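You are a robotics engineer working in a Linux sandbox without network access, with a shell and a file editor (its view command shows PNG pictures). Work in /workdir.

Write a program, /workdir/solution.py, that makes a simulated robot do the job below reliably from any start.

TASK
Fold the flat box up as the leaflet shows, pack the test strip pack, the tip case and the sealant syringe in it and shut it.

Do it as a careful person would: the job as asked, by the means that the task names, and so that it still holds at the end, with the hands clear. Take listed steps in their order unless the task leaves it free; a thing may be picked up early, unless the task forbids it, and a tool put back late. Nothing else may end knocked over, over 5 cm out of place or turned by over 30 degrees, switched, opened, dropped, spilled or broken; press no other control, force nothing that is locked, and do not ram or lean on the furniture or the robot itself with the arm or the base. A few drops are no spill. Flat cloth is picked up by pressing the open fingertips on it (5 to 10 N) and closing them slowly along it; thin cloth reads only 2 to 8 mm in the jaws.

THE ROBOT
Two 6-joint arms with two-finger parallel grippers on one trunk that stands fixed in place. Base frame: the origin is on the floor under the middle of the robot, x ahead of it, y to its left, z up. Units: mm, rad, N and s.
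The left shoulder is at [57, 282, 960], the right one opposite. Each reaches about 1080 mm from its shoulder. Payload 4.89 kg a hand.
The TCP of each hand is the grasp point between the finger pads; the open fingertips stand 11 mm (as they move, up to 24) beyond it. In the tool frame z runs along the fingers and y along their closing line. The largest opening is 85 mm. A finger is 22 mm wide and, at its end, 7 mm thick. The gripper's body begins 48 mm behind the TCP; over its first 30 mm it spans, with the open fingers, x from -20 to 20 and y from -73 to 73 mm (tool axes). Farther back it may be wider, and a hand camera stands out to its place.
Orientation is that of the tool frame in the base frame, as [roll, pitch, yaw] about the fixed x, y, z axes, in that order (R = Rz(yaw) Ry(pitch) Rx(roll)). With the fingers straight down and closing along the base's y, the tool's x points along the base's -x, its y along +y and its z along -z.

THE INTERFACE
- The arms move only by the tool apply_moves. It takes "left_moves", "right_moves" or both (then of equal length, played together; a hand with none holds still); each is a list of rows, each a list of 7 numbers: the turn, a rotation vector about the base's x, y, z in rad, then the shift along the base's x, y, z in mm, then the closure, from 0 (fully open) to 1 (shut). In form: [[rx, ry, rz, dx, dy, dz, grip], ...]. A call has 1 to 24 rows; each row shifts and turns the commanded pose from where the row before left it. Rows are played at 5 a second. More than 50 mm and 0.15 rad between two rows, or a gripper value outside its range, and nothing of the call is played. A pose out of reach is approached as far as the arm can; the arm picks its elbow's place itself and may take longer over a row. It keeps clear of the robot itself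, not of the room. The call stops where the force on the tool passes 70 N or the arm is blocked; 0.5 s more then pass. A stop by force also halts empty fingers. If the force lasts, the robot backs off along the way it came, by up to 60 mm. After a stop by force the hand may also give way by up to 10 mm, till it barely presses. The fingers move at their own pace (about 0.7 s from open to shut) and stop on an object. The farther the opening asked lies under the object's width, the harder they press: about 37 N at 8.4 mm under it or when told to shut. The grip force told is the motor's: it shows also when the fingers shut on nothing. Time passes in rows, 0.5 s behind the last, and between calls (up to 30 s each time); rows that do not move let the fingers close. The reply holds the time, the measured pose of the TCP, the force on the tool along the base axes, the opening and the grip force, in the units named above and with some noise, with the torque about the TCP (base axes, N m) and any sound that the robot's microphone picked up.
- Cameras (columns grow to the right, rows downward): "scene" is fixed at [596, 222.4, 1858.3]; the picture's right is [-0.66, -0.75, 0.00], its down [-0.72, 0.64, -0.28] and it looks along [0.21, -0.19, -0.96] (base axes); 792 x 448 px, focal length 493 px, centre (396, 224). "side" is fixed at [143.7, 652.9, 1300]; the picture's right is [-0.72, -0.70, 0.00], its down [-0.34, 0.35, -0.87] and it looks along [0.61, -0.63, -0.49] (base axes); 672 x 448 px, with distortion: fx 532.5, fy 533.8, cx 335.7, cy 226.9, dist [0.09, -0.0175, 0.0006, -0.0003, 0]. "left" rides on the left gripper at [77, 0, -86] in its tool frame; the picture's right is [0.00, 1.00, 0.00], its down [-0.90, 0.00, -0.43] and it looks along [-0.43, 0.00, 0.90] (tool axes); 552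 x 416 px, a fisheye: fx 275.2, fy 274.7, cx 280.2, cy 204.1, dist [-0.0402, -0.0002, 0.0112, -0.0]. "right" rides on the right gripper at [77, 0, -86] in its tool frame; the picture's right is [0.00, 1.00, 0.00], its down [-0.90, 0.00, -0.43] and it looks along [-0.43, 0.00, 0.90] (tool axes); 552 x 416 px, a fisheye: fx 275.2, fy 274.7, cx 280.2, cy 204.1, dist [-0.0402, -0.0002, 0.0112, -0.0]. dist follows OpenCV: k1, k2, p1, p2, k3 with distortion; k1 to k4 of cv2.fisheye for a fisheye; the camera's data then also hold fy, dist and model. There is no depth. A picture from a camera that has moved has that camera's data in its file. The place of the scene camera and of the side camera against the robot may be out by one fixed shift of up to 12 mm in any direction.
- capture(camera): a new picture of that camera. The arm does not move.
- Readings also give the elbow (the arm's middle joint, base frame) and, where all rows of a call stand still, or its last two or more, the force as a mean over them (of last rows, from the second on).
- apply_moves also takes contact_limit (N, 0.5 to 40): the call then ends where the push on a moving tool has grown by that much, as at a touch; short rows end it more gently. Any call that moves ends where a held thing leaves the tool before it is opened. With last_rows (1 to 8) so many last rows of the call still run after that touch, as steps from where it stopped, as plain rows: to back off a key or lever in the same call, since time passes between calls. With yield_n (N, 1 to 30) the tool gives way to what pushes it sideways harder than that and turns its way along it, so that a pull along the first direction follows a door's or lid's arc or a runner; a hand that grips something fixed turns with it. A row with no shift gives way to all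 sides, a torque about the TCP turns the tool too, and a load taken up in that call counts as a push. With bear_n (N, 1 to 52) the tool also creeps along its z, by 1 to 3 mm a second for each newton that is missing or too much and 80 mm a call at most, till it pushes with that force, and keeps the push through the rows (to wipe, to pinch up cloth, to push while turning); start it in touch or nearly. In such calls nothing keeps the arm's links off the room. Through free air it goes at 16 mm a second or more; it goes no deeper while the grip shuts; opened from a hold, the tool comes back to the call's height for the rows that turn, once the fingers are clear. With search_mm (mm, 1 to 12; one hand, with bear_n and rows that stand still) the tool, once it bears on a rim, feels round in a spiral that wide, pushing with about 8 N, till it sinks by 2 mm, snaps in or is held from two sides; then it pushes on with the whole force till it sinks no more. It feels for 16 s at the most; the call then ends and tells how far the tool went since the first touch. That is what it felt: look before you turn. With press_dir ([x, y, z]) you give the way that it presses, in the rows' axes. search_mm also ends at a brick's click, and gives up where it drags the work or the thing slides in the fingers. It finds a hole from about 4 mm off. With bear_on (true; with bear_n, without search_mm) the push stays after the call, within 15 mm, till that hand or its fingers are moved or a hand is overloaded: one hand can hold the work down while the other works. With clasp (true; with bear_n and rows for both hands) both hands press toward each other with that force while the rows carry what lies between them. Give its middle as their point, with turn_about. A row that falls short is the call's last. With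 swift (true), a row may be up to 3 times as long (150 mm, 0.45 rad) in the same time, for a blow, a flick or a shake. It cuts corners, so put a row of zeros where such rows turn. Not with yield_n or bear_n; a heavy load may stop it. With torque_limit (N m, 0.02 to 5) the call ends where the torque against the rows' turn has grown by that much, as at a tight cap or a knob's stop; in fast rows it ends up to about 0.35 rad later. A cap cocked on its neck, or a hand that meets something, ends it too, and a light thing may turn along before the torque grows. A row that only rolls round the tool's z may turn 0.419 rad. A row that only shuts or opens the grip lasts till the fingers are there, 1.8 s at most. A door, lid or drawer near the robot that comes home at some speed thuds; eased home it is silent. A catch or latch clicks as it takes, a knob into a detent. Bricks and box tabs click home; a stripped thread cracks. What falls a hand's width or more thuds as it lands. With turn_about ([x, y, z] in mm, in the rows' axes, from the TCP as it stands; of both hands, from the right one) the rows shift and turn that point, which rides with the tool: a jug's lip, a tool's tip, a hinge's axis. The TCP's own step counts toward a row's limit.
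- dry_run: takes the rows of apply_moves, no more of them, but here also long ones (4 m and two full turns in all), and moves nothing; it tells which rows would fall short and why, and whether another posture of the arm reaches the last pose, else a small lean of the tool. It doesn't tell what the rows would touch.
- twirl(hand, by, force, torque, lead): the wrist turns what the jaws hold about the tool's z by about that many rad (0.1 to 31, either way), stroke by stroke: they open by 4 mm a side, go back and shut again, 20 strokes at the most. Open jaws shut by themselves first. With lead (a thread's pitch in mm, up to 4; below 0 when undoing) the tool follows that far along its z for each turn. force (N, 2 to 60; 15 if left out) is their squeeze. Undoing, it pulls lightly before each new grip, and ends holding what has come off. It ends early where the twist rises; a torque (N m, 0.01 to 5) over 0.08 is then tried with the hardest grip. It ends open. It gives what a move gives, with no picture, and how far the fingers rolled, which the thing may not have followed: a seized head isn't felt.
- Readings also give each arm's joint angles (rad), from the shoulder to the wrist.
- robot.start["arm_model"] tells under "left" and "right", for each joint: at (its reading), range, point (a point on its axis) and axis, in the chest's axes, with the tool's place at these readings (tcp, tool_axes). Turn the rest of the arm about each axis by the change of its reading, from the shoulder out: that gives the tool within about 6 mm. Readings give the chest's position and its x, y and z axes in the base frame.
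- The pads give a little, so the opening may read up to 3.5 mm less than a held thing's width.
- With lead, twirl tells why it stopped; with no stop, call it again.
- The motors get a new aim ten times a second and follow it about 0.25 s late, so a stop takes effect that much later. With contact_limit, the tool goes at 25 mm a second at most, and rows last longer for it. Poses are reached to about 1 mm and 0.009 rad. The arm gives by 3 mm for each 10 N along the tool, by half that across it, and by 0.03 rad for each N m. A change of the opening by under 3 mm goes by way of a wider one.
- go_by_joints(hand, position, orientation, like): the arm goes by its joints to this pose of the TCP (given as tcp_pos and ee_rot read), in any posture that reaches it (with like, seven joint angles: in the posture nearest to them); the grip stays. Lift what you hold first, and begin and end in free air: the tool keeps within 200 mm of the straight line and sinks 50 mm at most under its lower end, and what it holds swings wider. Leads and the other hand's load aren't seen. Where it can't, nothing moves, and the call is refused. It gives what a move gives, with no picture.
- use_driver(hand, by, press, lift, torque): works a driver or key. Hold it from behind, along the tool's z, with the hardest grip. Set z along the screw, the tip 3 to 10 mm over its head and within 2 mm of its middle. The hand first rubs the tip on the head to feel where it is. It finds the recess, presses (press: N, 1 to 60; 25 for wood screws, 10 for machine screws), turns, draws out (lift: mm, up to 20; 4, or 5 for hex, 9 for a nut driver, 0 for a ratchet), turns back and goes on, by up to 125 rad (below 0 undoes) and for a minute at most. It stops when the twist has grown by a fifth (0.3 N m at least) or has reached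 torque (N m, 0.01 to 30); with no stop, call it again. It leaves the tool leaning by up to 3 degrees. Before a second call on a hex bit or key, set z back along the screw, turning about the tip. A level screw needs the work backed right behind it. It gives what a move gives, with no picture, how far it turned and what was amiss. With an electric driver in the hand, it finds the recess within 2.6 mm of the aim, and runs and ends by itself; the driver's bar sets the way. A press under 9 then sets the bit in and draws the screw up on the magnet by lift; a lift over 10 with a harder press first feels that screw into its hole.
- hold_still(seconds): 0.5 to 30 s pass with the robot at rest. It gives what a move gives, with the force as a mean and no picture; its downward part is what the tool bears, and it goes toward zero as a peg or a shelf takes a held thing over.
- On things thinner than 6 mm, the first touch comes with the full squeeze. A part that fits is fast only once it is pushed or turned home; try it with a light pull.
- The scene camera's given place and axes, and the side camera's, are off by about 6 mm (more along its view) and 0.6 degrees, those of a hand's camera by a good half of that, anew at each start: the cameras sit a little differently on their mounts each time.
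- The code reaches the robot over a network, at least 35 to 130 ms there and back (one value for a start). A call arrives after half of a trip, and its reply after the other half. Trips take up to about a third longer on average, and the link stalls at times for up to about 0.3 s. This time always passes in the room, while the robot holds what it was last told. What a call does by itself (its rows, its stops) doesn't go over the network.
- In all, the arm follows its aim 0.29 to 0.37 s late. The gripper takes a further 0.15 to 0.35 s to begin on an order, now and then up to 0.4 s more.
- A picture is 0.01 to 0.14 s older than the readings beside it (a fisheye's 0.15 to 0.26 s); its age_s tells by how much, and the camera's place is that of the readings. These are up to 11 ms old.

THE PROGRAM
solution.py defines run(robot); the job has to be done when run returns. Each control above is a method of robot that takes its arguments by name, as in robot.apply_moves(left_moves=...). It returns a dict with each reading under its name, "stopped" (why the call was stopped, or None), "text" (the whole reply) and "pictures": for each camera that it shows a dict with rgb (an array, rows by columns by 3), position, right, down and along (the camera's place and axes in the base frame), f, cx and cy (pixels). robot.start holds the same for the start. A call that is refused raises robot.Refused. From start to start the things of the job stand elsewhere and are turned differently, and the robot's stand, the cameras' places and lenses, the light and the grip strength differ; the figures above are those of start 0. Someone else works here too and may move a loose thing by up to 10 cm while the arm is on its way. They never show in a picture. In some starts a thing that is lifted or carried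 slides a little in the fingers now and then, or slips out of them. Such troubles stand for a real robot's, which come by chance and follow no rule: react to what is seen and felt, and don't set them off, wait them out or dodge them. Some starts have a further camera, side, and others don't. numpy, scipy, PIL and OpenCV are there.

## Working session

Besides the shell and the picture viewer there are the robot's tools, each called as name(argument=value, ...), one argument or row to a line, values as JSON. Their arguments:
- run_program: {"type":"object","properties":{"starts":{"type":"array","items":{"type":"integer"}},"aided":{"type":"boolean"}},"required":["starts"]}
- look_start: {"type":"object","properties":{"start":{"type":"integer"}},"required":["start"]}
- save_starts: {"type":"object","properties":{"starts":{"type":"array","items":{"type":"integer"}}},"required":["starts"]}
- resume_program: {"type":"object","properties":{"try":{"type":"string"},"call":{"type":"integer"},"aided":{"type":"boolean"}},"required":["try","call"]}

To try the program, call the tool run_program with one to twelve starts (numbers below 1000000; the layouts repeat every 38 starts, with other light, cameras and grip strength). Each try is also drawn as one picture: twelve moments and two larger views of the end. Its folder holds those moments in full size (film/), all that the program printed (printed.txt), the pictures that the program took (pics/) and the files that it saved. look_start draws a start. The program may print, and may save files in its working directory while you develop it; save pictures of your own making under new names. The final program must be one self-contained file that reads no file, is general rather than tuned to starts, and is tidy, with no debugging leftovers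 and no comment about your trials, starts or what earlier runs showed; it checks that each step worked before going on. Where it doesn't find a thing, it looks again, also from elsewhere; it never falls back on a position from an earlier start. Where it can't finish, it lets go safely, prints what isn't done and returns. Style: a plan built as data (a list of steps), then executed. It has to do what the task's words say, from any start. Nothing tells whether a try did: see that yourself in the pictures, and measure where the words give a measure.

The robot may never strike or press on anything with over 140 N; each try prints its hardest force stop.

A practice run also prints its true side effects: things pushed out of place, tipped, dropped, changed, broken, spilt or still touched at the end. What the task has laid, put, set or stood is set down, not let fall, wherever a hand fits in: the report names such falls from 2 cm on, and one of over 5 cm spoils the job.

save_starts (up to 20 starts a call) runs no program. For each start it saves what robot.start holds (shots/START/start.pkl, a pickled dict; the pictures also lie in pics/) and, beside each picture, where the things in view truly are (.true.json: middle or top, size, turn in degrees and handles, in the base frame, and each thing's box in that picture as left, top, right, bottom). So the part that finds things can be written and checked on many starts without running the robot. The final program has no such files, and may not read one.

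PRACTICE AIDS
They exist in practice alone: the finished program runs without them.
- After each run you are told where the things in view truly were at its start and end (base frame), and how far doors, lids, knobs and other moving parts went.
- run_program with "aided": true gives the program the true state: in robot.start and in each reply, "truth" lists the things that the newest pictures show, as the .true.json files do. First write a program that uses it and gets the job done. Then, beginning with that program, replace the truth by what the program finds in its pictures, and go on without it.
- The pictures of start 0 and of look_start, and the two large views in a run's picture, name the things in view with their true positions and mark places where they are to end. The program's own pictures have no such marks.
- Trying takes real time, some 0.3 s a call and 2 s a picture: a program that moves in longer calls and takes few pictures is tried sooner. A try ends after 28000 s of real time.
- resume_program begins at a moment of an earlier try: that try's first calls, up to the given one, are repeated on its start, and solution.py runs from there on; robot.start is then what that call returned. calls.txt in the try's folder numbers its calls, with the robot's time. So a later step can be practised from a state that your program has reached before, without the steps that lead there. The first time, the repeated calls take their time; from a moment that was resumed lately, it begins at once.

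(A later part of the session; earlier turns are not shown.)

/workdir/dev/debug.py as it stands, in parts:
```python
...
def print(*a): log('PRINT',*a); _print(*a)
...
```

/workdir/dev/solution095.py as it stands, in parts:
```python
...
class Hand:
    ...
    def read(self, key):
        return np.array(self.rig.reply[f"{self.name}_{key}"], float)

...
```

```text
shut the lid: the right arm stopped in row 13 (right hand): the force on the tool passed its limit at 77 N (the readings are from after the stop); the commanded pose is now the measured one
The box is folded, packed and shut.

start 9252: the program ran to its end; ended at 1298 s after 531 calls; force stops 0; side effects: none; picture: runs/095_start9252/film.png
truly, at the start (base frame, mm): flat box middle [736.0, -169.0, 741.0], turned 7.0 degrees; test strip pack middle [770.0, 389.0, 749.0], turned -172.0 degrees; flat box inside top [736.0, -167.0, 743.0], turned 7.0 degrees; tip case middle [963.0, -431.0, 750.0], turned 8.0 degrees; sealant syringe middle [767.0, -432.0, 750.0], turned -101.0 degrees; flat box lid flap middle [693.0, 165.0, 741.0], turned to 0.0 degrees (shut 90.0, open 0.0); flat box left lid wing middle [595.0, 48.0, 741.0], turned to 0.0 degrees (shut 90.0, open 0.0); flat box lid middle [707.0, 59.0, 741.0], turned to 0.0 degrees (shut 90.0, open 0.0); flat box left front ear middle [630.0, -301.0, 741.0], turned to -0.0 degrees (shut 90.0, open 0.0); flat box right lid wing middle [817.0, 76.0, 741.0], turned to 0.0 degrees (shut 90.0, open 0.0); flat box left back ear middle [600.0, -68.0, 741.0], turned to 0.0 degrees (shut 90.0, open 0.0); flat box back wall middle [721.0, -52.0, 741.0], turned to -0.0 degrees (shut 90.0, open 0.0); flat box left side middle [615.0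, -184.0, 741.0], turned to 0.0 degrees (shut 90.0, open 0.0); flat box inner wall middle [758.0, -342.0, 741.0], turned to -0.0 degrees (shut 90.0, open 0.0); flat box wall top middle [754.0, -314.0, 741.0], turned to -0.0 degrees (shut 90.0, open 0.0); flat box front wall middle [751.0, -285.0, 741.0], turned to -0.0 degrees (shut 90.0, open 0.0)
truly, at the end (base frame, mm): flat box middle [712.0, -87.0, 741.0], turned -1.0 degrees; test strip pack middle [684.0, -32.0, 752.0], turned 179.0 degrees; flat box inside top [712.0, -86.0, 743.0], turned -1.0 degrees; tip case middle [761.0, -84.0, 753.0], turned 0.0 degrees; sealant syringe middle [691.0, -127.0, 753.0], turned -91.0 degrees; flat box wall top middle [711.0, -176.0, 793.0], turned to 88.7 degrees (shut 90.0, open 0.0); flat box front wall middle [711.0, -179.0, 767.0], turned to 89.4 degrees (shut 90.0, open 0.0); flat box right front ear middle [779.0, -176.0, 767.0], turned to 89.6 degrees (shut 90.0, open 0.0); flat box inner wall middle [711.0, -172.0, 768.0], turned to 90.5 degrees (shut 90.0, open 0.0); flat box lid flap middle [711.0, -168.0, 771.0], turned to 87.0 degrees (shut 90.0, open 0.0); flat box left front ear middle [644.0, -175.0, 767.0], turned to 89.6 degrees (shut 90.0, open 0.0); flat box lid middle [712.0, -80.0, 792.0], turned to 92.7 degrees (shut 90.0, open 0.0); flat box right lid wing middle [804.0, -84.0, 772.0], turned to 91.5 degrees (shut 90.0, open 0.0); flat box right side middle [809.0, -88.0, 767.0], turned to 89.3 degrees (shut 90.0, open 0.0); flat box left lid wing middle [621.0, -83.0, 772.0], turned to 92.4 degrees (shut 90.0, open 0.0); flat box left side middle [615.0, -86.0, 767.0], turned to 89.3 degrees (shut 90.0, open 0.0)
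truly, parts that move: flat box lid flap turns from 90 (shut) to 0 (open) degrees: 0 at the start, -0.1 to 98.9 on the way, 87 at the end; flat box left lid wing turns from 90 (shut) to 0 (open) degrees: 0 at the start, -0.4 to 160.7 on the way, 92.4 at the end; flat box lid turns from 90 (shut) to 0 (open) degrees: 0 at the start, -1.2 to 92.7 on the way, 92.7 at the end; flat box left front ear turns from 90 (shut) to 0 (open) degrees: -0 at the start, -0 to 155.6 on the way, 89.6 at the end; flat box right lid wing turns from 90 (shut) to 0 (open) degrees: 0 at the start, -0.2 to 159.2 on the way, 91.5 at the end; flat box left back ear turns from 90 (shut) to 0 (open) degrees: 0 at the start, 0 to 156.7 on the way, 89.5 at the end; flat box back wall turns from 90 (shut) to 0 (open) degrees: -0 at the start, -0.1 to 90.5 on the way, 87.5 at the end; flat box left side turns from 90 (shut) to 0 (open) degrees: 0 at the start, -0.1 to 92 on the way, 89.3 at the end
pack the test strip pack: the left arm stopped in row 4 (left hand): the held thing left the tool; the commanded pose is now the measured one
The box is folded, packed and shut.

start 9293: the program ran to its end; ended at 1303 s after 535 calls; force stops 0; side effects: none; picture: runs/095_start9293/film.png
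truly, at the start (base frame, mm): flat box middle [782.0, -161.0, 742.0], turned 7.0 degrees; test strip pack middle [621.0, 320.0, 749.0], turned -116.0 degrees; flat box inside top [782.0, -160.0, 743.0], turned 7.0 degrees; tip case middle [821.0, -472.0, 750.0], turned 89.0 degrees; sealant syringe middle [663.0, -496.0, 750.0], turned 29.0 degrees; flat box left lid wing middle [644.0, 57.0, 741.0], turned to 0.0 degrees (shut 90.0, open 0.0); flat box lid flap middle [743.0, 173.0, 741.0], turned to 0.0 degrees (shut 90.0, open 0.0); flat box left back ear middle [647.0, -60.0, 742.0], turned to 0.0 degrees (shut 90.0, open 0.0); flat box lid middle [755.0, 66.0, 741.0], turned to 0.0 degrees (shut 90.0, open 0.0); flat box left front ear middle [675.0, -292.0, 741.0], turned to 0.0 degrees (shut 90.0, open 0.0); flat box back wall middle [768.0, -45.0, 741.0], turned to -0.0 degrees (shut 90.0, open 0.0); flat box left side middle [661.0, -176.0, 741.0], turned to 0.0 degrees (shut 90.0, open 0.0); flat box right lid wing middle [866.0, 83.0, 741.0], turned to 0.0 degrees (shut 90.0, open 0.0); flat box inner wall middle [803.0, -335.0, 741.0], turned to 0.0 degrees (shut 90.0, open 0.0); flat box wall top middle [799.0, -306.0, 741.0], turned to 0.0 degrees (shut 90.0, open 0.0); flat box front wall middle [796.0, -278.0, 741.0], turned to 0.0 degrees (shut 90.0, open 0.0)
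truly, at the end (base frame, mm): flat box middle [661.0, -148.0, 741.0], turned -1.0 degrees; test strip pack middle [638.0, -92.0, 752.0], turned 179.0 degrees; flat box inside top [661.0, -147.0, 743.0], turned -1.0 degrees; tip case middle [711.0, -144.0, 753.0], turned 179.0 degrees; sealant syringe middle [643.0, -189.0, 753.0], turned 89.0 degrees; flat box wall top middle [660.0, -237.0, 793.0], turned to 88.3 degrees (shut 90.0, open 0.0); flat box right front ear middle [728.0, -238.0, 767.0], turned to 89.6 degrees (shut 90.0, open 0.0); flat box front wall middle [660.0, -240.0, 767.0], turned to 89.4 degrees (shut 90.0, open 0.0); flat box lid flap middle [661.0, -229.0, 772.0], turned to 87.4 degrees (shut 90.0, open 0.0); flat box inner wall middle [660.0, -233.0, 768.0], turned to 90.9 degrees (shut 90.0, open 0.0); flat box left front ear middle [593.0, -236.0, 767.0], turned to 89.6 degrees (shut 90.0, open 0.0); flat box lid middle [662.0, -141.0, 793.0], turned to 92.3 degrees (shut 90.0, open 0.0); flat box right lid wing middle [753.0, -146.0, 773.0], turned to 91.8 degrees (shut 90.0, open 0.0); flat box right side middle [758.0, -150.0, 767.0], turned to 89.2 degrees (shut 90.0, open 0.0); flat box left lid wing middle [570.0, -144.0, 773.0], turned to 92.4 degrees (shut 90.0, open 0.0); flat box left side middle [565.0, -147.0, 767.0], turned to 89.2 degrees (shut 90.0, open 0.0)
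truly, parts that move: flat box left lid wing turns from 90 (shut) to 0 (open) degrees: 0 at the start, -0.4 to 160.7 on the way, 92.4 at the end; flat box lid flap turns from 90 (shut) to 0 (open) degrees: 0 at the start, 0 to 100.5 on the way, 87.4 at the end; flat box left back ear turns from 90 (shut) to 0 (open) degrees: 0 at the start, 0 to 157.3 on the way, 89.5 at the end; flat box lid turns from 90 (shut) to 0 (open) degrees: 0 at the start, -1.1 to 92.3 on the way, 92.3 at the end; flat box left front ear turns from 90 (shut) to 0 (open) degrees: 0 at the start, 0 to 155.2 on the way, 89.6 at the end; flat box back wall turns from 90 (shut) to 0 (open) degrees: -0 at the start, -0.1 to 90.5 on the way, 87.5 at the end; flat box left side turns from 90 (shut) to 0 (open) degrees: 0 at the start, 0 to 92 on the way, 89.2 at the end; flat box right lid wing turns from 90 (shut) to 0 (open) degrees: 0 at the start, 0 to 159.8 on the way, 91.8 at the end
The box is folded, packed and shut.

start 9334: the program ran to its end; ended at 1270 s after 526 calls; force stops 0; side effects: none; picture: runs/095_start9334/film.png
truly, at the start (base frame, mm): flat box middle [730.0, -155.0, 741.0], turned -6.0 degrees; test strip pack middle [744.0, 310.0, 749.0], turned 106.0 degrees; flat box inside top [730.0, -153.0, 743.0], turned -6.0 degrees; tip case middle [827.0, -484.0, 750.0], turned -91.0 degrees; sealant syringe middle [672.0, -441.0, 750.0], turned -162.0 degrees; flat box left lid wing middle [644.0, 88.0, 741.0], turned to 0.0 degrees (shut 90.0, open 0.0); flat box left front ear middle [596.0, -258.0, 741.0], turned to -0.0 degrees (shut 90.0, open 0.0); flat box inner wall middle [711.0, -329.0, 741.0], turned to -0.0 degrees (shut 90.0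, open 0.0); flat box left back ear middle [621.0, -26.0, 741.0], turned to 0.0 degrees (shut 90.0, open 0.0); flat box wall top middle [714.0, -300.0, 741.0], turned to -0.0 degrees (shut 90.0, open 0.0); flat box front wall middle [717.0, -272.0, 741.0], turned to -0.0 degrees (shut 90.0, open 0.0); flat box lid middle [755.0, 73.0, 741.0], turned to 0.0 degrees (shut 90.0, open 0.0); flat box lid flap middle [767.0, 180.0, 741.0], turned to 0.0 degrees (shut 90.0, open 0.0); flat box back wall middle [743.0, -38.0, 741.0], turned to -0.0 degrees (shut 90.0, open 0.0); flat box left side middle [608.0, -142.0, 741.0], turned to 0.0 degrees (shut 90.0, open 0.0)
truly, at the end (base frame, mm): flat box middle [661.0, -144.0, 741.0], turned -1.0 degrees; test strip pack middle [635.0, -90.0, 752.0], turned 178.0 degrees; flat box inside top [661.0, -143.0, 743.0], turned -1.0 degrees; tip case middle [706.0, -141.0, 753.0], turned -2.0 degrees; sealant syringe middle [639.0, -183.0, 753.0], turned -91.0 degrees; flat box wall top middle [659.0, -233.0, 793.0], turned to 88.4 degrees (shut 90.0, open 0.0); flat box right front ear middle [726.0, -234.0, 767.0], turned to 89.6 degrees (shut 90.0, open 0.0); flat box front wall middle [659.0, -236.0, 767.0], turned to 89.4 degrees (shut 90.0, open 0.0); flat box lid flap middle [659.0, -224.0, 772.0], turned to 87.5 degrees (shut 90.0, open 0.0); flat box inner wall middle [659.0, -229.0, 768.0], turned to 90.8 degrees (shut 90.0, open 0.0); flat box left front ear middle [591.0, -231.0, 767.0], turned to 89.6 degrees (shut 90.0, open 0.0); flat box lid middle [661.0, -137.0, 793.0], turned to 92.2 degrees (shut 90.0, open 0.0); flat box right lid wing middle [752.0, -143.0, 773.0], turned to 92.4 degrees (shut 90.0, open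 0.0); flat box right side middle [758.0, -147.0, 767.0], turned to 89.2 degrees (shut 90.0, open 0.0); flat box left lid wing middle [569.0, -138.0, 773.0], turned to 91.2 degrees (shut 90.0, open 0.0); flat box left side middle [564.0, -142.0, 767.0], turned to 89.2 degrees (shut 90.0, open 0.0)
truly, parts that move: flat box left lid wing turns from 90 (shut) to 0 (open) degrees: 0 at the start, -0.2 to 158.5 on the way, 91.2 at the end; flat box left front ear turns from 90 (shut) to 0 (open) degrees: -0 at the start, -0 to 158.2 on the way, 89.6 at the end; flat box inner wall turns from 90 (shut) to 0 (open) degrees: -0 at the start, -0.4 to 111.1 on the way, 90.8 at the end; flat box left back ear turns from 90 (shut) to 0 (open) degrees: 0 at the start, 0 to 156.8 on the way, 89.5 at the end; flat box wall top turns from 90 (shut) to 0 (open) degrees: -0 at the start, -0 to 97.9 on the way, 88.4 at the end; flat box front wall turns from 90 (shut) to 0 (open) degrees: -0 at the start, -0 to 90.6 on the way, 89.4 at the end; flat box lid turns from 90 (shut) to 0 (open) degrees: 0 at the start, -1.2 to 92.2 on the way, 92.2 at the end; flat box lid flap turns from 90 (shut) to 0 (open) degrees: 0 at the start, 0 to 103 on the way, 87.5 at the end
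The box is folded, packed and shut.

start 9375: the program ran to its end; ended at 1246 s after 535 calls; force stops 0; side effects: none; picture: runs/095_start9375/film.png
truly, at the start (base frame, mm): flat box middle [737.0, -108.0, 741.0], turned 13.0 degrees; test strip pack middle [818.0, 393.0, 749.0], turned 151.0 degrees; flat box inside top [737.0, -107.0, 743.0], turned 13.0 degrees; tip case middle [819.0, -416.0, 750.0], turned -16.0 degrees; sealant syringe middle [601.0, -501.0, 750.0], turned -129.0 degrees; flat box left lid wing middle [575.0, 92.0, 741.0], turned to 0.0 degrees (shut 90.0, open 0.0); flat box lid flap middle [660.0, 219.0, 741.0], turned to 0.0 degrees (shut 90.0, open 0.0); flat box lid middle [685.0, 115.0, 741.0], turned to 0.0 degrees (shut 90.0, open 0.0); flat box left back ear middle [592.0, -23.0, 741.0], turned to 0.0 degrees (shut 90.0, open 0.0); flat box back wall middle [710.0, 6.0, 741.0], turned to -0.0 degrees (shut 90.0, open 0.0); flat box left front ear middle [645.0, -251.0, 741.0], turned to -0.0 degrees (shut 90.0, open 0.0); flat box right lid wing middle [793.0, 144.0, 741.0], turned to 0.0 degrees (shut 90.0, open 0.0); flat box left side middle [618.0, -136.0, 741.0], turned to 0.0 degrees (shut 90.0, open 0.0); flat box inner wall middle [777.0, -278.0, 741.0], turned to -0.0 degrees (shut 90.0, open 0.0); flat box right back ear middle [829.0, 33.0, 741.0], turned to 0.0 degrees (shut 90.0, open 0.0); flat box wall top middle [770.0, -251.0, 741.0], turned to -0.0 degrees (shut 90.0, open 0.0)
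truly, at the end (base frame, mm): flat box middle [614.0, -111.0, 741.0], turned 0.0 degrees; test strip pack middle [588.0, -54.0, 752.0], turned 179.0 degrees; flat box inside top [614.0, -109.0, 743.0], turned 0.0 degrees; tip case middle [662.0, -105.0, 753.0], turned 0.0 degrees; sealant syringe middle [592.0, -150.0, 753.0], turned -91.0 degrees; flat box wall top middle [614.0, -199.0, 793.0], turned to 88.2 degrees (shut 90.0, open 0.0); flat box front wall middle [614.0, -202.0, 767.0], turned to 89.4 degrees (shut 90.0, open 0.0); flat box right front ear middle [681.0, -199.0, 767.0], turned to 89.6 degrees (shut 90.0, open 0.0); flat box lid flap middle [614.0, -191.0, 773.0], turned to 87.6 degrees (shut 90.0, open 0.0); flat box inner wall middle [614.0, -195.0, 768.0], turned to 91.0 degrees (shut 90.0, open 0.0); flat box left front ear middle [546.0, -199.0, 767.0], turned to 89.6 degrees (shut 90.0, open 0.0); flat box lid middle [614.0, -103.0, 793.0], turned to 92.0 degrees (shut 90.0, open 0.0); flat box right lid wing middle [706.0, -108.0, 773.0], turned to 90.6 degrees (shut 90.0, open 0.0); flat box right side middle [711.0, -111.0, 767.0], turned to 89.2 degrees (shut 90.0, open 0.0); flat box left lid wing middle [523.0, -106.0, 773.0], turned to 92.5 degrees (shut 90.0, open 0.0); flat box left side middle [517.0, -110.0, 767.0], turned to 89.2 degrees (shut 90.0, open 0.0)
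truly, parts that move: flat box left lid wing turns from 90 (shut) to 0 (open) degrees: 0 at the start, -0.4 to 161.2 on the way, 92.5 at the end; flat box lid flap turns from 90 (shut) to 0 (open) degrees: 0 at the start, 0 to 96.1 on the way, 87.6 at the end; flat box lid turns from 90 (shut) to 0 (open) degrees: 0 at the start, -1.2 to 92 on the way, 92 at the end; flat box left back ear turns from 90 (shut) to 0 (open) degrees: 0 at the start, 0 to 154.6 on the way, 89.5 at the end; flat box back wall turns from 90 (shut) to 0 (open) degrees: -0 at the start, -0.1 to 90.5 on the way, 87.5 at the end; flat box left front ear turns from 90 (shut) to 0 (open) degrees: -0 at the start, -0 to 157.2 on the way, 89.6 at the end; flat box right lid wing turns from 90 (shut) to 0 (open) degrees: 0 at the start, -0.1 to 157.7 on the way, 90.6 at the end; flat box left side turns from 90 (shut) to 0 (open) degrees: 0 at the start, -0.1 to 92 on the way, 89.2 at the end
pack the test strip pack: the left arm stopped in row 4 (left hand): the held thing left the tool; the commanded pose is now the measured one
The box is folded, packed and shut.

start 9416: the program ran to its end; ended at 1336 s after 565 calls; force stops 0; side effects: none; picture: runs/095_start9416/film.png
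truly, at the start (base frame, mm): flat box middle [692.0, -163.0, 741.0], turned 31.0 degrees; test strip pack middle [644.0, 363.0, 749.0], turned -164.0 degrees; flat box inside top [691.0, -161.0, 743.0], turned 31.0 degrees; tip case middle [762.0, -477.0, 750.0], turned -96.0 degrees; sealant syringe middle [813.0, -598.0, 750.0], turned 100.0 degrees; flat box left front ear middle [650.0, -327.0, 741.0], turned to -0.0 degrees (shut 90.0, open 0.0); flat box lid middle [573.0, 33.0, 741.0], turned to -0.0 degrees (shut 90.0, open 0.0); flat box left lid wing middle [475.0, -23.0, 741.0], turned to 0.0 degrees (shut 90.0, open 0.0); flat box left side middle [588.0, -226.0, 741.0], turned to 0.0 degrees (shut 90.0, open 0.0); flat box back wall middle [631.0, -63.0, 741.0], turned to -0.0 degrees (shut 90.0, open 0.0); flat box lid flap middle [517.0, 125.0, 741.0], turned to 0.0 degrees (shut 90.0, open 0.0); flat box right lid wing middle [666.0, 94.0, 741.0], turned to 0.0 degrees (shut 90.0, open 0.0); flat box left back ear middle [527.0, -127.0, 741.0], turned to 0.0 degrees (shut 90.0, open 0.0); flat box right back ear middle [735.0, 0.0, 741.0], turned to 0.0 degrees (shut 90.0, open 0.0); flat box wall top middle [769.0, -287.0, 741.0], turned to -0.0 degrees (shut 90.0, open 0.0); flat box inner wall middle [783.0, -312.0, 741.0], turned to -0.0 degrees (shut 90.0, open 0.0)
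truly, at the end (base frame, mm): flat box middle [614.0, -146.0, 741.0], turned -1.0 degrees; test strip pack middle [586.0, -90.0, 752.0], turned 179.0 degrees; flat box inside top [614.0, -144.0, 743.0], turned -1.0 degrees; tip case middle [661.0, -143.0, 753.0], turned 179.0 degrees; sealant syringe middle [595.0, -185.0, 753.0], turned 89.0 degrees; flat box wall top middle [613.0, -235.0, 793.0], turned to 88.2 degrees (shut 90.0, open 0.0); flat box front wall middle [613.0, -238.0, 767.0], turned to 89.4 degrees (shut 90.0, open 0.0); flat box right front ear middle [681.0, -235.0, 767.0], turned to 89.6 degrees (shut 90.0, open 0.0); flat box lid flap middle [613.0, -226.0, 774.0], turned to 87.8 degrees (shut 90.0, open 0.0); flat box inner wall middle [613.0, -231.0, 768.0], turned to 91.0 degrees (shut 90.0, open 0.0); flat box left front ear middle [546.0, -234.0, 767.0], turned to 89.6 degrees (shut 90.0, open 0.0); flat box lid middle [614.0, -139.0, 794.0], turned to 91.7 degrees (shut 90.0, open 0.0); flat box right lid wing middle [707.0, -144.0, 774.0], turned to 88.1 degrees (shut 90.0, open 0.0); flat box right side middle [711.0, -147.0, 767.0], turned to 89.2 degrees (shut 90.0, open 0.0); flat box left lid wing middle [525.0, -141.0, 774.0], turned to 97.5 degrees (shut 90.0, open 0.0); flat box left side middle [517.0, -145.0, 767.0], turned to 89.2 degrees (shut 90.0, open 0.0)
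truly, parts that move: flat box left front ear turns from 90 (shut) to 0 (open) degrees: -0 at the start, -0 to 157.8 on the way, 89.6 at the end; flat box lid turns from 90 (shut) to 0 (open) degrees: -0 at the start, -1.1 to 91.7 on the way, 91.7 at the end; flat box left lid wing turns from 90 (shut) to 0 (open) degrees: 0 at the start, -0.4 to 169.9 on the way, 97.5 at the end; flat box left side turns from 90 (shut) to 0 (open) degrees: 0 at the start, 0 to 92 on the way, 89.2 at the end; flat box back wall turns from 90 (shut) to 0 (open) degrees: -0 at the start, -0.1 to 90.5 on the way, 87.5 at the end; flat box lid flap turns from 90 (shut) to 0 (open) degrees: 0 at the start, 0 to 92.8 on the way, 87.8 at the end; flat box right lid wing turns from 90 (shut) to 0 (open) degrees: 0 at the start, 0 to 152.7 on the way, 88.1 at the end; flat box left back ear turns from 90 (shut) to 0 (open) degrees: 0 at the start, 0 to 154.5 on the way, 89.4 at the end
The box is folded, packed and shut.

start 9457: the program ran to its end; ended at 1259 s after 541 calls; force stops 0; side effects: none; picture: runs/095_start9457/film.png
truly, at the start (base frame, mm): flat box middle [787.0, -75.0, 741.0], turned -23.0 degrees; test strip pack middle [679.0, 456.0, 749.0], turned 85.0 degrees; flat box inside top [787.0, -74.0, 743.0], turned -23.0 degrees; tip case middle [596.0, -262.0, 750.0], turned 111.0 degrees; sealant syringe middle [696.0, -340.0, 750.0], turned 18.0 degrees; flat box inner wall middle [718.0, -236.0, 741.0], turned to -0.0 degrees (shut 90.0, open 0.0); flat box left front ear middle [628.0, -135.0, 741.0], turned to -0.0 degrees (shut 90.0, open 0.0); flat box wall top middle [729.0, -210.0, 741.0], turned to -0.0 degrees (shut 90.0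, open 0.0); flat box front wall middle [740.0, -183.0, 741.0], turned to -0.0 degrees (shut 90.0, open 0.0); flat box left back ear middle [721.0, 80.0, 741.0], turned to 0.0 degrees (shut 90.0, open 0.0); flat box right front ear middle [852.0, -232.0, 741.0], turned to -0.0 degrees (shut 90.0, open 0.0); flat box left side middle [675.0, -27.0, 741.0], turned to 0.0 degrees (shut 90.0, open 0.0); flat box left lid wing middle [776.0, 183.0, 741.0], turned to 0.0 degrees (shut 90.0, open 0.0); flat box right side middle [899.0, -124.0, 741.0], turned to 0.0 degrees (shut 90.0, open 0.0); flat box back wall middle [833.0, 32.0, 741.0], turned to -0.0 degrees (shut 90.0, open 0.0)
truly, at the end (base frame, mm): flat box middle [662.0, -45.0, 741.0], turned -2.0 degrees; test strip pack middle [635.0, 9.0, 752.0], turned -2.0 degrees; flat box inside top [663.0, -43.0, 743.0], turned -2.0 degrees; tip case middle [710.0, -42.0, 753.0], turned 179.0 degrees; sealant syringe middle [642.0, -85.0, 753.0], turned 89.0 degrees; flat box wall top middle [660.0, -133.0, 793.0], turned to 88.5 degrees (shut 90.0, open 0.0); flat box right front ear middle [727.0, -135.0, 767.0], turned to 89.6 degrees (shut 90.0, open 0.0); flat box front wall middle [660.0, -136.0, 767.0], turned to 89.4 degrees (shut 90.0, open 0.0); flat box inner wall middle [660.0, -129.0, 768.0], turned to 90.7 degrees (shut 90.0, open 0.0); flat box lid flap middle [660.0, -125.0, 771.0], turned to 87.2 degrees (shut 90.0, open 0.0); flat box left front ear middle [592.0, -131.0, 767.0], turned to 89.6 degrees (shut 90.0, open 0.0); flat box lid middle [663.0, -37.0, 792.0], turned to 92.5 degrees (shut 90.0, open 0.0); flat box back wall middle [665.0, 48.0, 767.0], turned to 87.5 degrees (shut 90.0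, open 0.0); flat box right side middle [759.0, -48.0, 767.0], turned to 89.3 degrees (shut 90.0, open 0.0); flat box right lid wing middle [754.0, -44.0, 773.0], turned to 92.3 degrees (shut 90.0, open 0.0); flat box right back ear middle [733.0, 42.0, 767.0], turned to 89.5 degrees (shut 90.0, open 0.0)
truly, parts that move: flat box inner wall turns from 90 (shut) to 0 (open) degrees: -0 at the start, -0.4 to 108.5 on the way, 90.7 at the end; flat box left front ear turns from 90 (shut) to 0 (open) degrees: -0 at the start, -0 to 154.4 on the way, 89.6 at the end; flat box wall top turns from 90 (shut) to 0 (open) degrees: -0 at the start, -0 to 97.7 on the way, 88.5 at the end; flat box front wall turns from 90 (shut) to 0 (open) degrees: -0 at the start, -0 to 90.6 on the way, 89.4 at the end; flat box left back ear turns from 90 (shut) to 0 (open) degrees: 0 at the start, 0 to 157.2 on the way, 89.5 at the end; flat box right front ear turns from 90 (shut) to 0 (open) degrees: -0 at the start, -0 to 154.9 on the way, 89.6 at the end; flat box left side turns from 90 (shut) to 0 (open) degrees: 0 at the start, -0.1 to 92 on the way, 89.3 at the end; flat box left lid wing turns from 90 (shut) to 0 (open) degrees: 0 at the start, -0.1 to 160 on the way, 91.9 at the end
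The box is folded, packed and shut.
```

```bash
cd /workdir && python3 -c "
from PIL import Image
import glob
ds=sorted(glob.glob('runs/095_*'))
o=Image.new('RGB',(4*330,3*249))
for i,d in enumerate(ds):
    p=sorted(glob.glob(d+'/pics/*.png'))[-1]
    o.paste(Image.open(p).convert('RGB').resize((330,249),Image.LANCZOS),((i%4)*330,(i//4)*249))
o.save('/tmp/m.png')"; grep capture runs/095_start9211/calls.txt | tail -7; python3 dev/replay.py 095_start9211 15 | tail -2
```

```text
512 1224.5 s capture
514 1228.7 s capture
516 1232.7 s capture
567 1352.1 s capture
569 1356.1 s capture
616 1468.2 s capture
619 1474.4 s capture
CRASH
```

View /tmp/m.png

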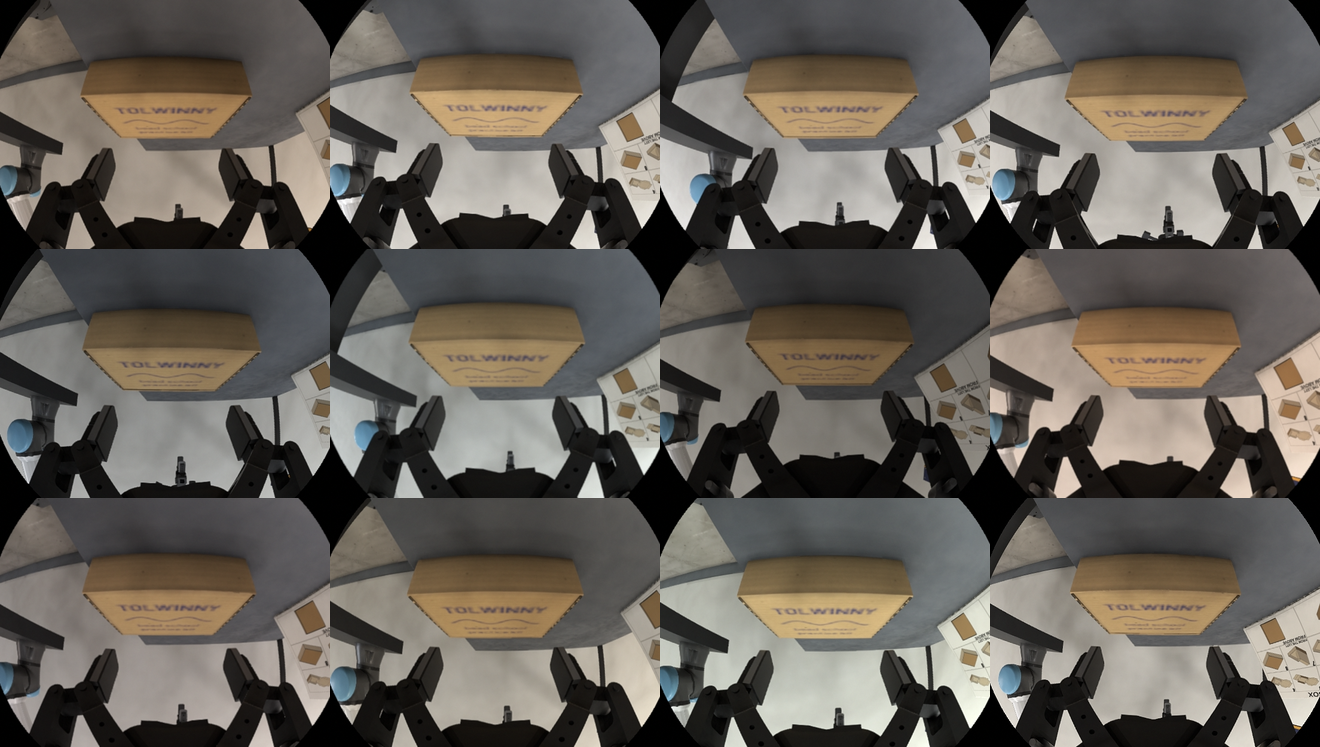

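```bash
cd /workdir && cmp solution.py dev/solution095.py && echo same && wc solution.py && python3 -c "import ast,sys;ast.parse(open('solution.py').read());print('parses')" && grep -nE "open\(|imwrite|imread|pickle|truth|DEBUG|np\.save|np\.load|\.save\(|start [0-9]|trial|earlier run|TODO|XXX" solution.py; grep -n "^import\|^from" solution.py; grep -n "print(" solution.py; python3 -m pyflakes solution.py 2>&1 | head
```

```text
same
 1349  7773 63694 solution.py
parses
7:import re
8:from contextlib import suppress
9:from typing import Callable, NamedTuple
11:import cv2
12:import numpy as np
13:from scipy.spatial.transform import Rotation
545:    def footprint(self, pose):
701:        return (np.abs(self.box.local(thing.footprint(self.places[thing]))[:, :2]) - (91, 88)).max() <= slack
772:        in_way = sum(sample(room, to_cells(thing.footprint(place))).min() < 0 for thing, place in bench.places.items())
788:        outline = cv2.convexHull(to_cells(other.footprint(at)).astype(np.int32))
794:        np.linalg.norm(spot.origin - place.origin) - 30 * min(0, sample(clear, to_cells(thing.footprint(spot))).min())))
801:        if sample(room, to_cells(thing.footprint(bench.places[thing]))).min() < 0:
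1338:            print(f"{step.title}: {trouble}")
1347:            print("Not done:", "; ".join(left.title for left in PLAN[number:]))
1349:    print("The box is folded, packed and shut.")
python3.13: No module named pyflakes
```

```bash
cd /workdir && cat src/50_plan.py | tail -n 120 && head -n 40 solution.py
```

```text
BACK_EARS = [Fold(f"{side} back ear", 157, 89, 82, 8, (126 * sign, 200)) for side, sign in SIGNS.items()]
FRONT_EARS = [Fold(f"{side} front ear", 157, 89, 82, 8, (118 * sign, -170)) for side, sign in SIGNS.items()]
SIDES = [Fold(f"{side} side", 101, 52, 45, 10, (140 * sign, -140)) for side, sign in SIGNS.items()]
WINGS = [Fold(f"{side} wing", 165, 90, 85, 10, (140 * sign, 330), 38, 12) for side, sign in SIGNS.items()]
FLAP = [Fold("flap", 99, 57, 42, 10, (0, 375))]
TRIES = 5


class Step(NamedTuple):
    """A step of the plan. Its action checks its own result; the remedies are steps to take before it is tried again."""
    title: str
    action: Callable
    arguments: dict = {}
    remedies: tuple = ()


FIND_THINGS = Step("find the things", find_things)
SET_ASIDE = Step("set aside what lies in the way", set_aside, remedies=(FIND_THINGS,))
CLEAR = (FIND_THINGS, SET_ASIDE)
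SLIDE = Step("slide the flat box into place", slide_to_site, remedies=CLEAR)

PLAN = [
    Step("find the flat box", survey),
    FIND_THINGS,
    Step("choose where to fold", choose_site),
    SET_ASIDE,
    SLIDE,
    Step("fold up the back ears", fold_up, dict(folds=BACK_EARS, worker="rear", hold_y=-60), (*CLEAR, SLIDE)),
    Step("fold up the front ears", fold_up, dict(folds=FRONT_EARS, worker="front", hold_y=70), (*CLEAR, SLIDE)),
    Step("fold up the sides", fold_up, dict(folds=SIDES, worker="front", hold_y=70), (*CLEAR, SLIDE)),
    Step("fold up the front wall", raise_front, remedies=CLEAR),
    Step("roll the front wall over into its slots", roll_front, remedies=(Step("see how the walls stand", look_at_walls),)),
    Step("fold up the lid's wings and flap", fold_up,
         dict(folds=WINGS + FLAP, worker="rear", hold_y=150, hold_force=45, look_y=250), CLEAR),
    Step("fold up the back wall", raise_back, remedies=CLEAR),
    Step("pack the test strip pack", pack, dict(thing=STRIPS, x=-26, y=54)),
    Step("pack the tip case", pack, dict(thing=CASE, x=47, y=3)),
    Step("pack the sealant syringe", pack, dict(thing=SYRINGE, x=-20, y=-40)),
    Step("shut the lid", shut),
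]


def attempt(bench, step):
    """Carry out one step of the plan, letting go and starting it anew where it fails."""
    for failures in range(TRIES):
        try:
            for part in (*step.remedies, step) if failures else (step,):
                part.action(bench, **part.arguments)
            return True
        except Trouble as trouble:
            print(f"{step.title}: {trouble}")
            bench.let_go()
    return False


def run(robot):
    bench = Bench(robot)
    for number, step in enumerate(PLAN):
        if not attempt(bench, step):
            print("Not done:", "; ".join(left.title for left in PLAN[number:]))
            return
    print("The box is folded, packed and shut.")
"""Fold up the flat box, pack the test strip pack, the tip case and the sealant syringe in it and shut it.

The file goes from the arms over the box's shape and the cameras to the single steps; PLAN, at its end, lists them.
Lengths are in mm, angles in degrees and forces in N. Of the two hands, the "front" one is on the side of the box's
front wall and the "rear" one on the side of its lid.
"""
import re
from contextlib import suppress
from typing import Callable, NamedTuple

import cv2
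import numpy as np
from scipy.spatial.transform import Rotation

TABLE = 740.0
OPEN = 85.0
REACH = 912.0
SHOULDER_TO_WRIST, WRIST_TO_TIP = 927.0, 295.0
UP = np.array([0.0, 0.0, 1.0])


class Trouble(Exception):
    """A step did not go as it should."""


def sin(degrees):
    return np.sin(np.radians(degrees))


def cos(degrees):
    return np.cos(np.radians(degrees))


def turn(axis, degrees):
    return Rotation.from_euler(axis, degrees, degrees=True).as_matrix()


def tool(yaw=0.0, lean_x=0.0, lean_y=0.0):
    """Fingers down, closing along y at yaw 0; the wrist leans toward +x and +y by the given angles."""
    return turn("y", lean_x) @ turn("x", -lean_y) @ turn("z", yaw) @ np.diag([-1.0, 1.0, -1.0])
```

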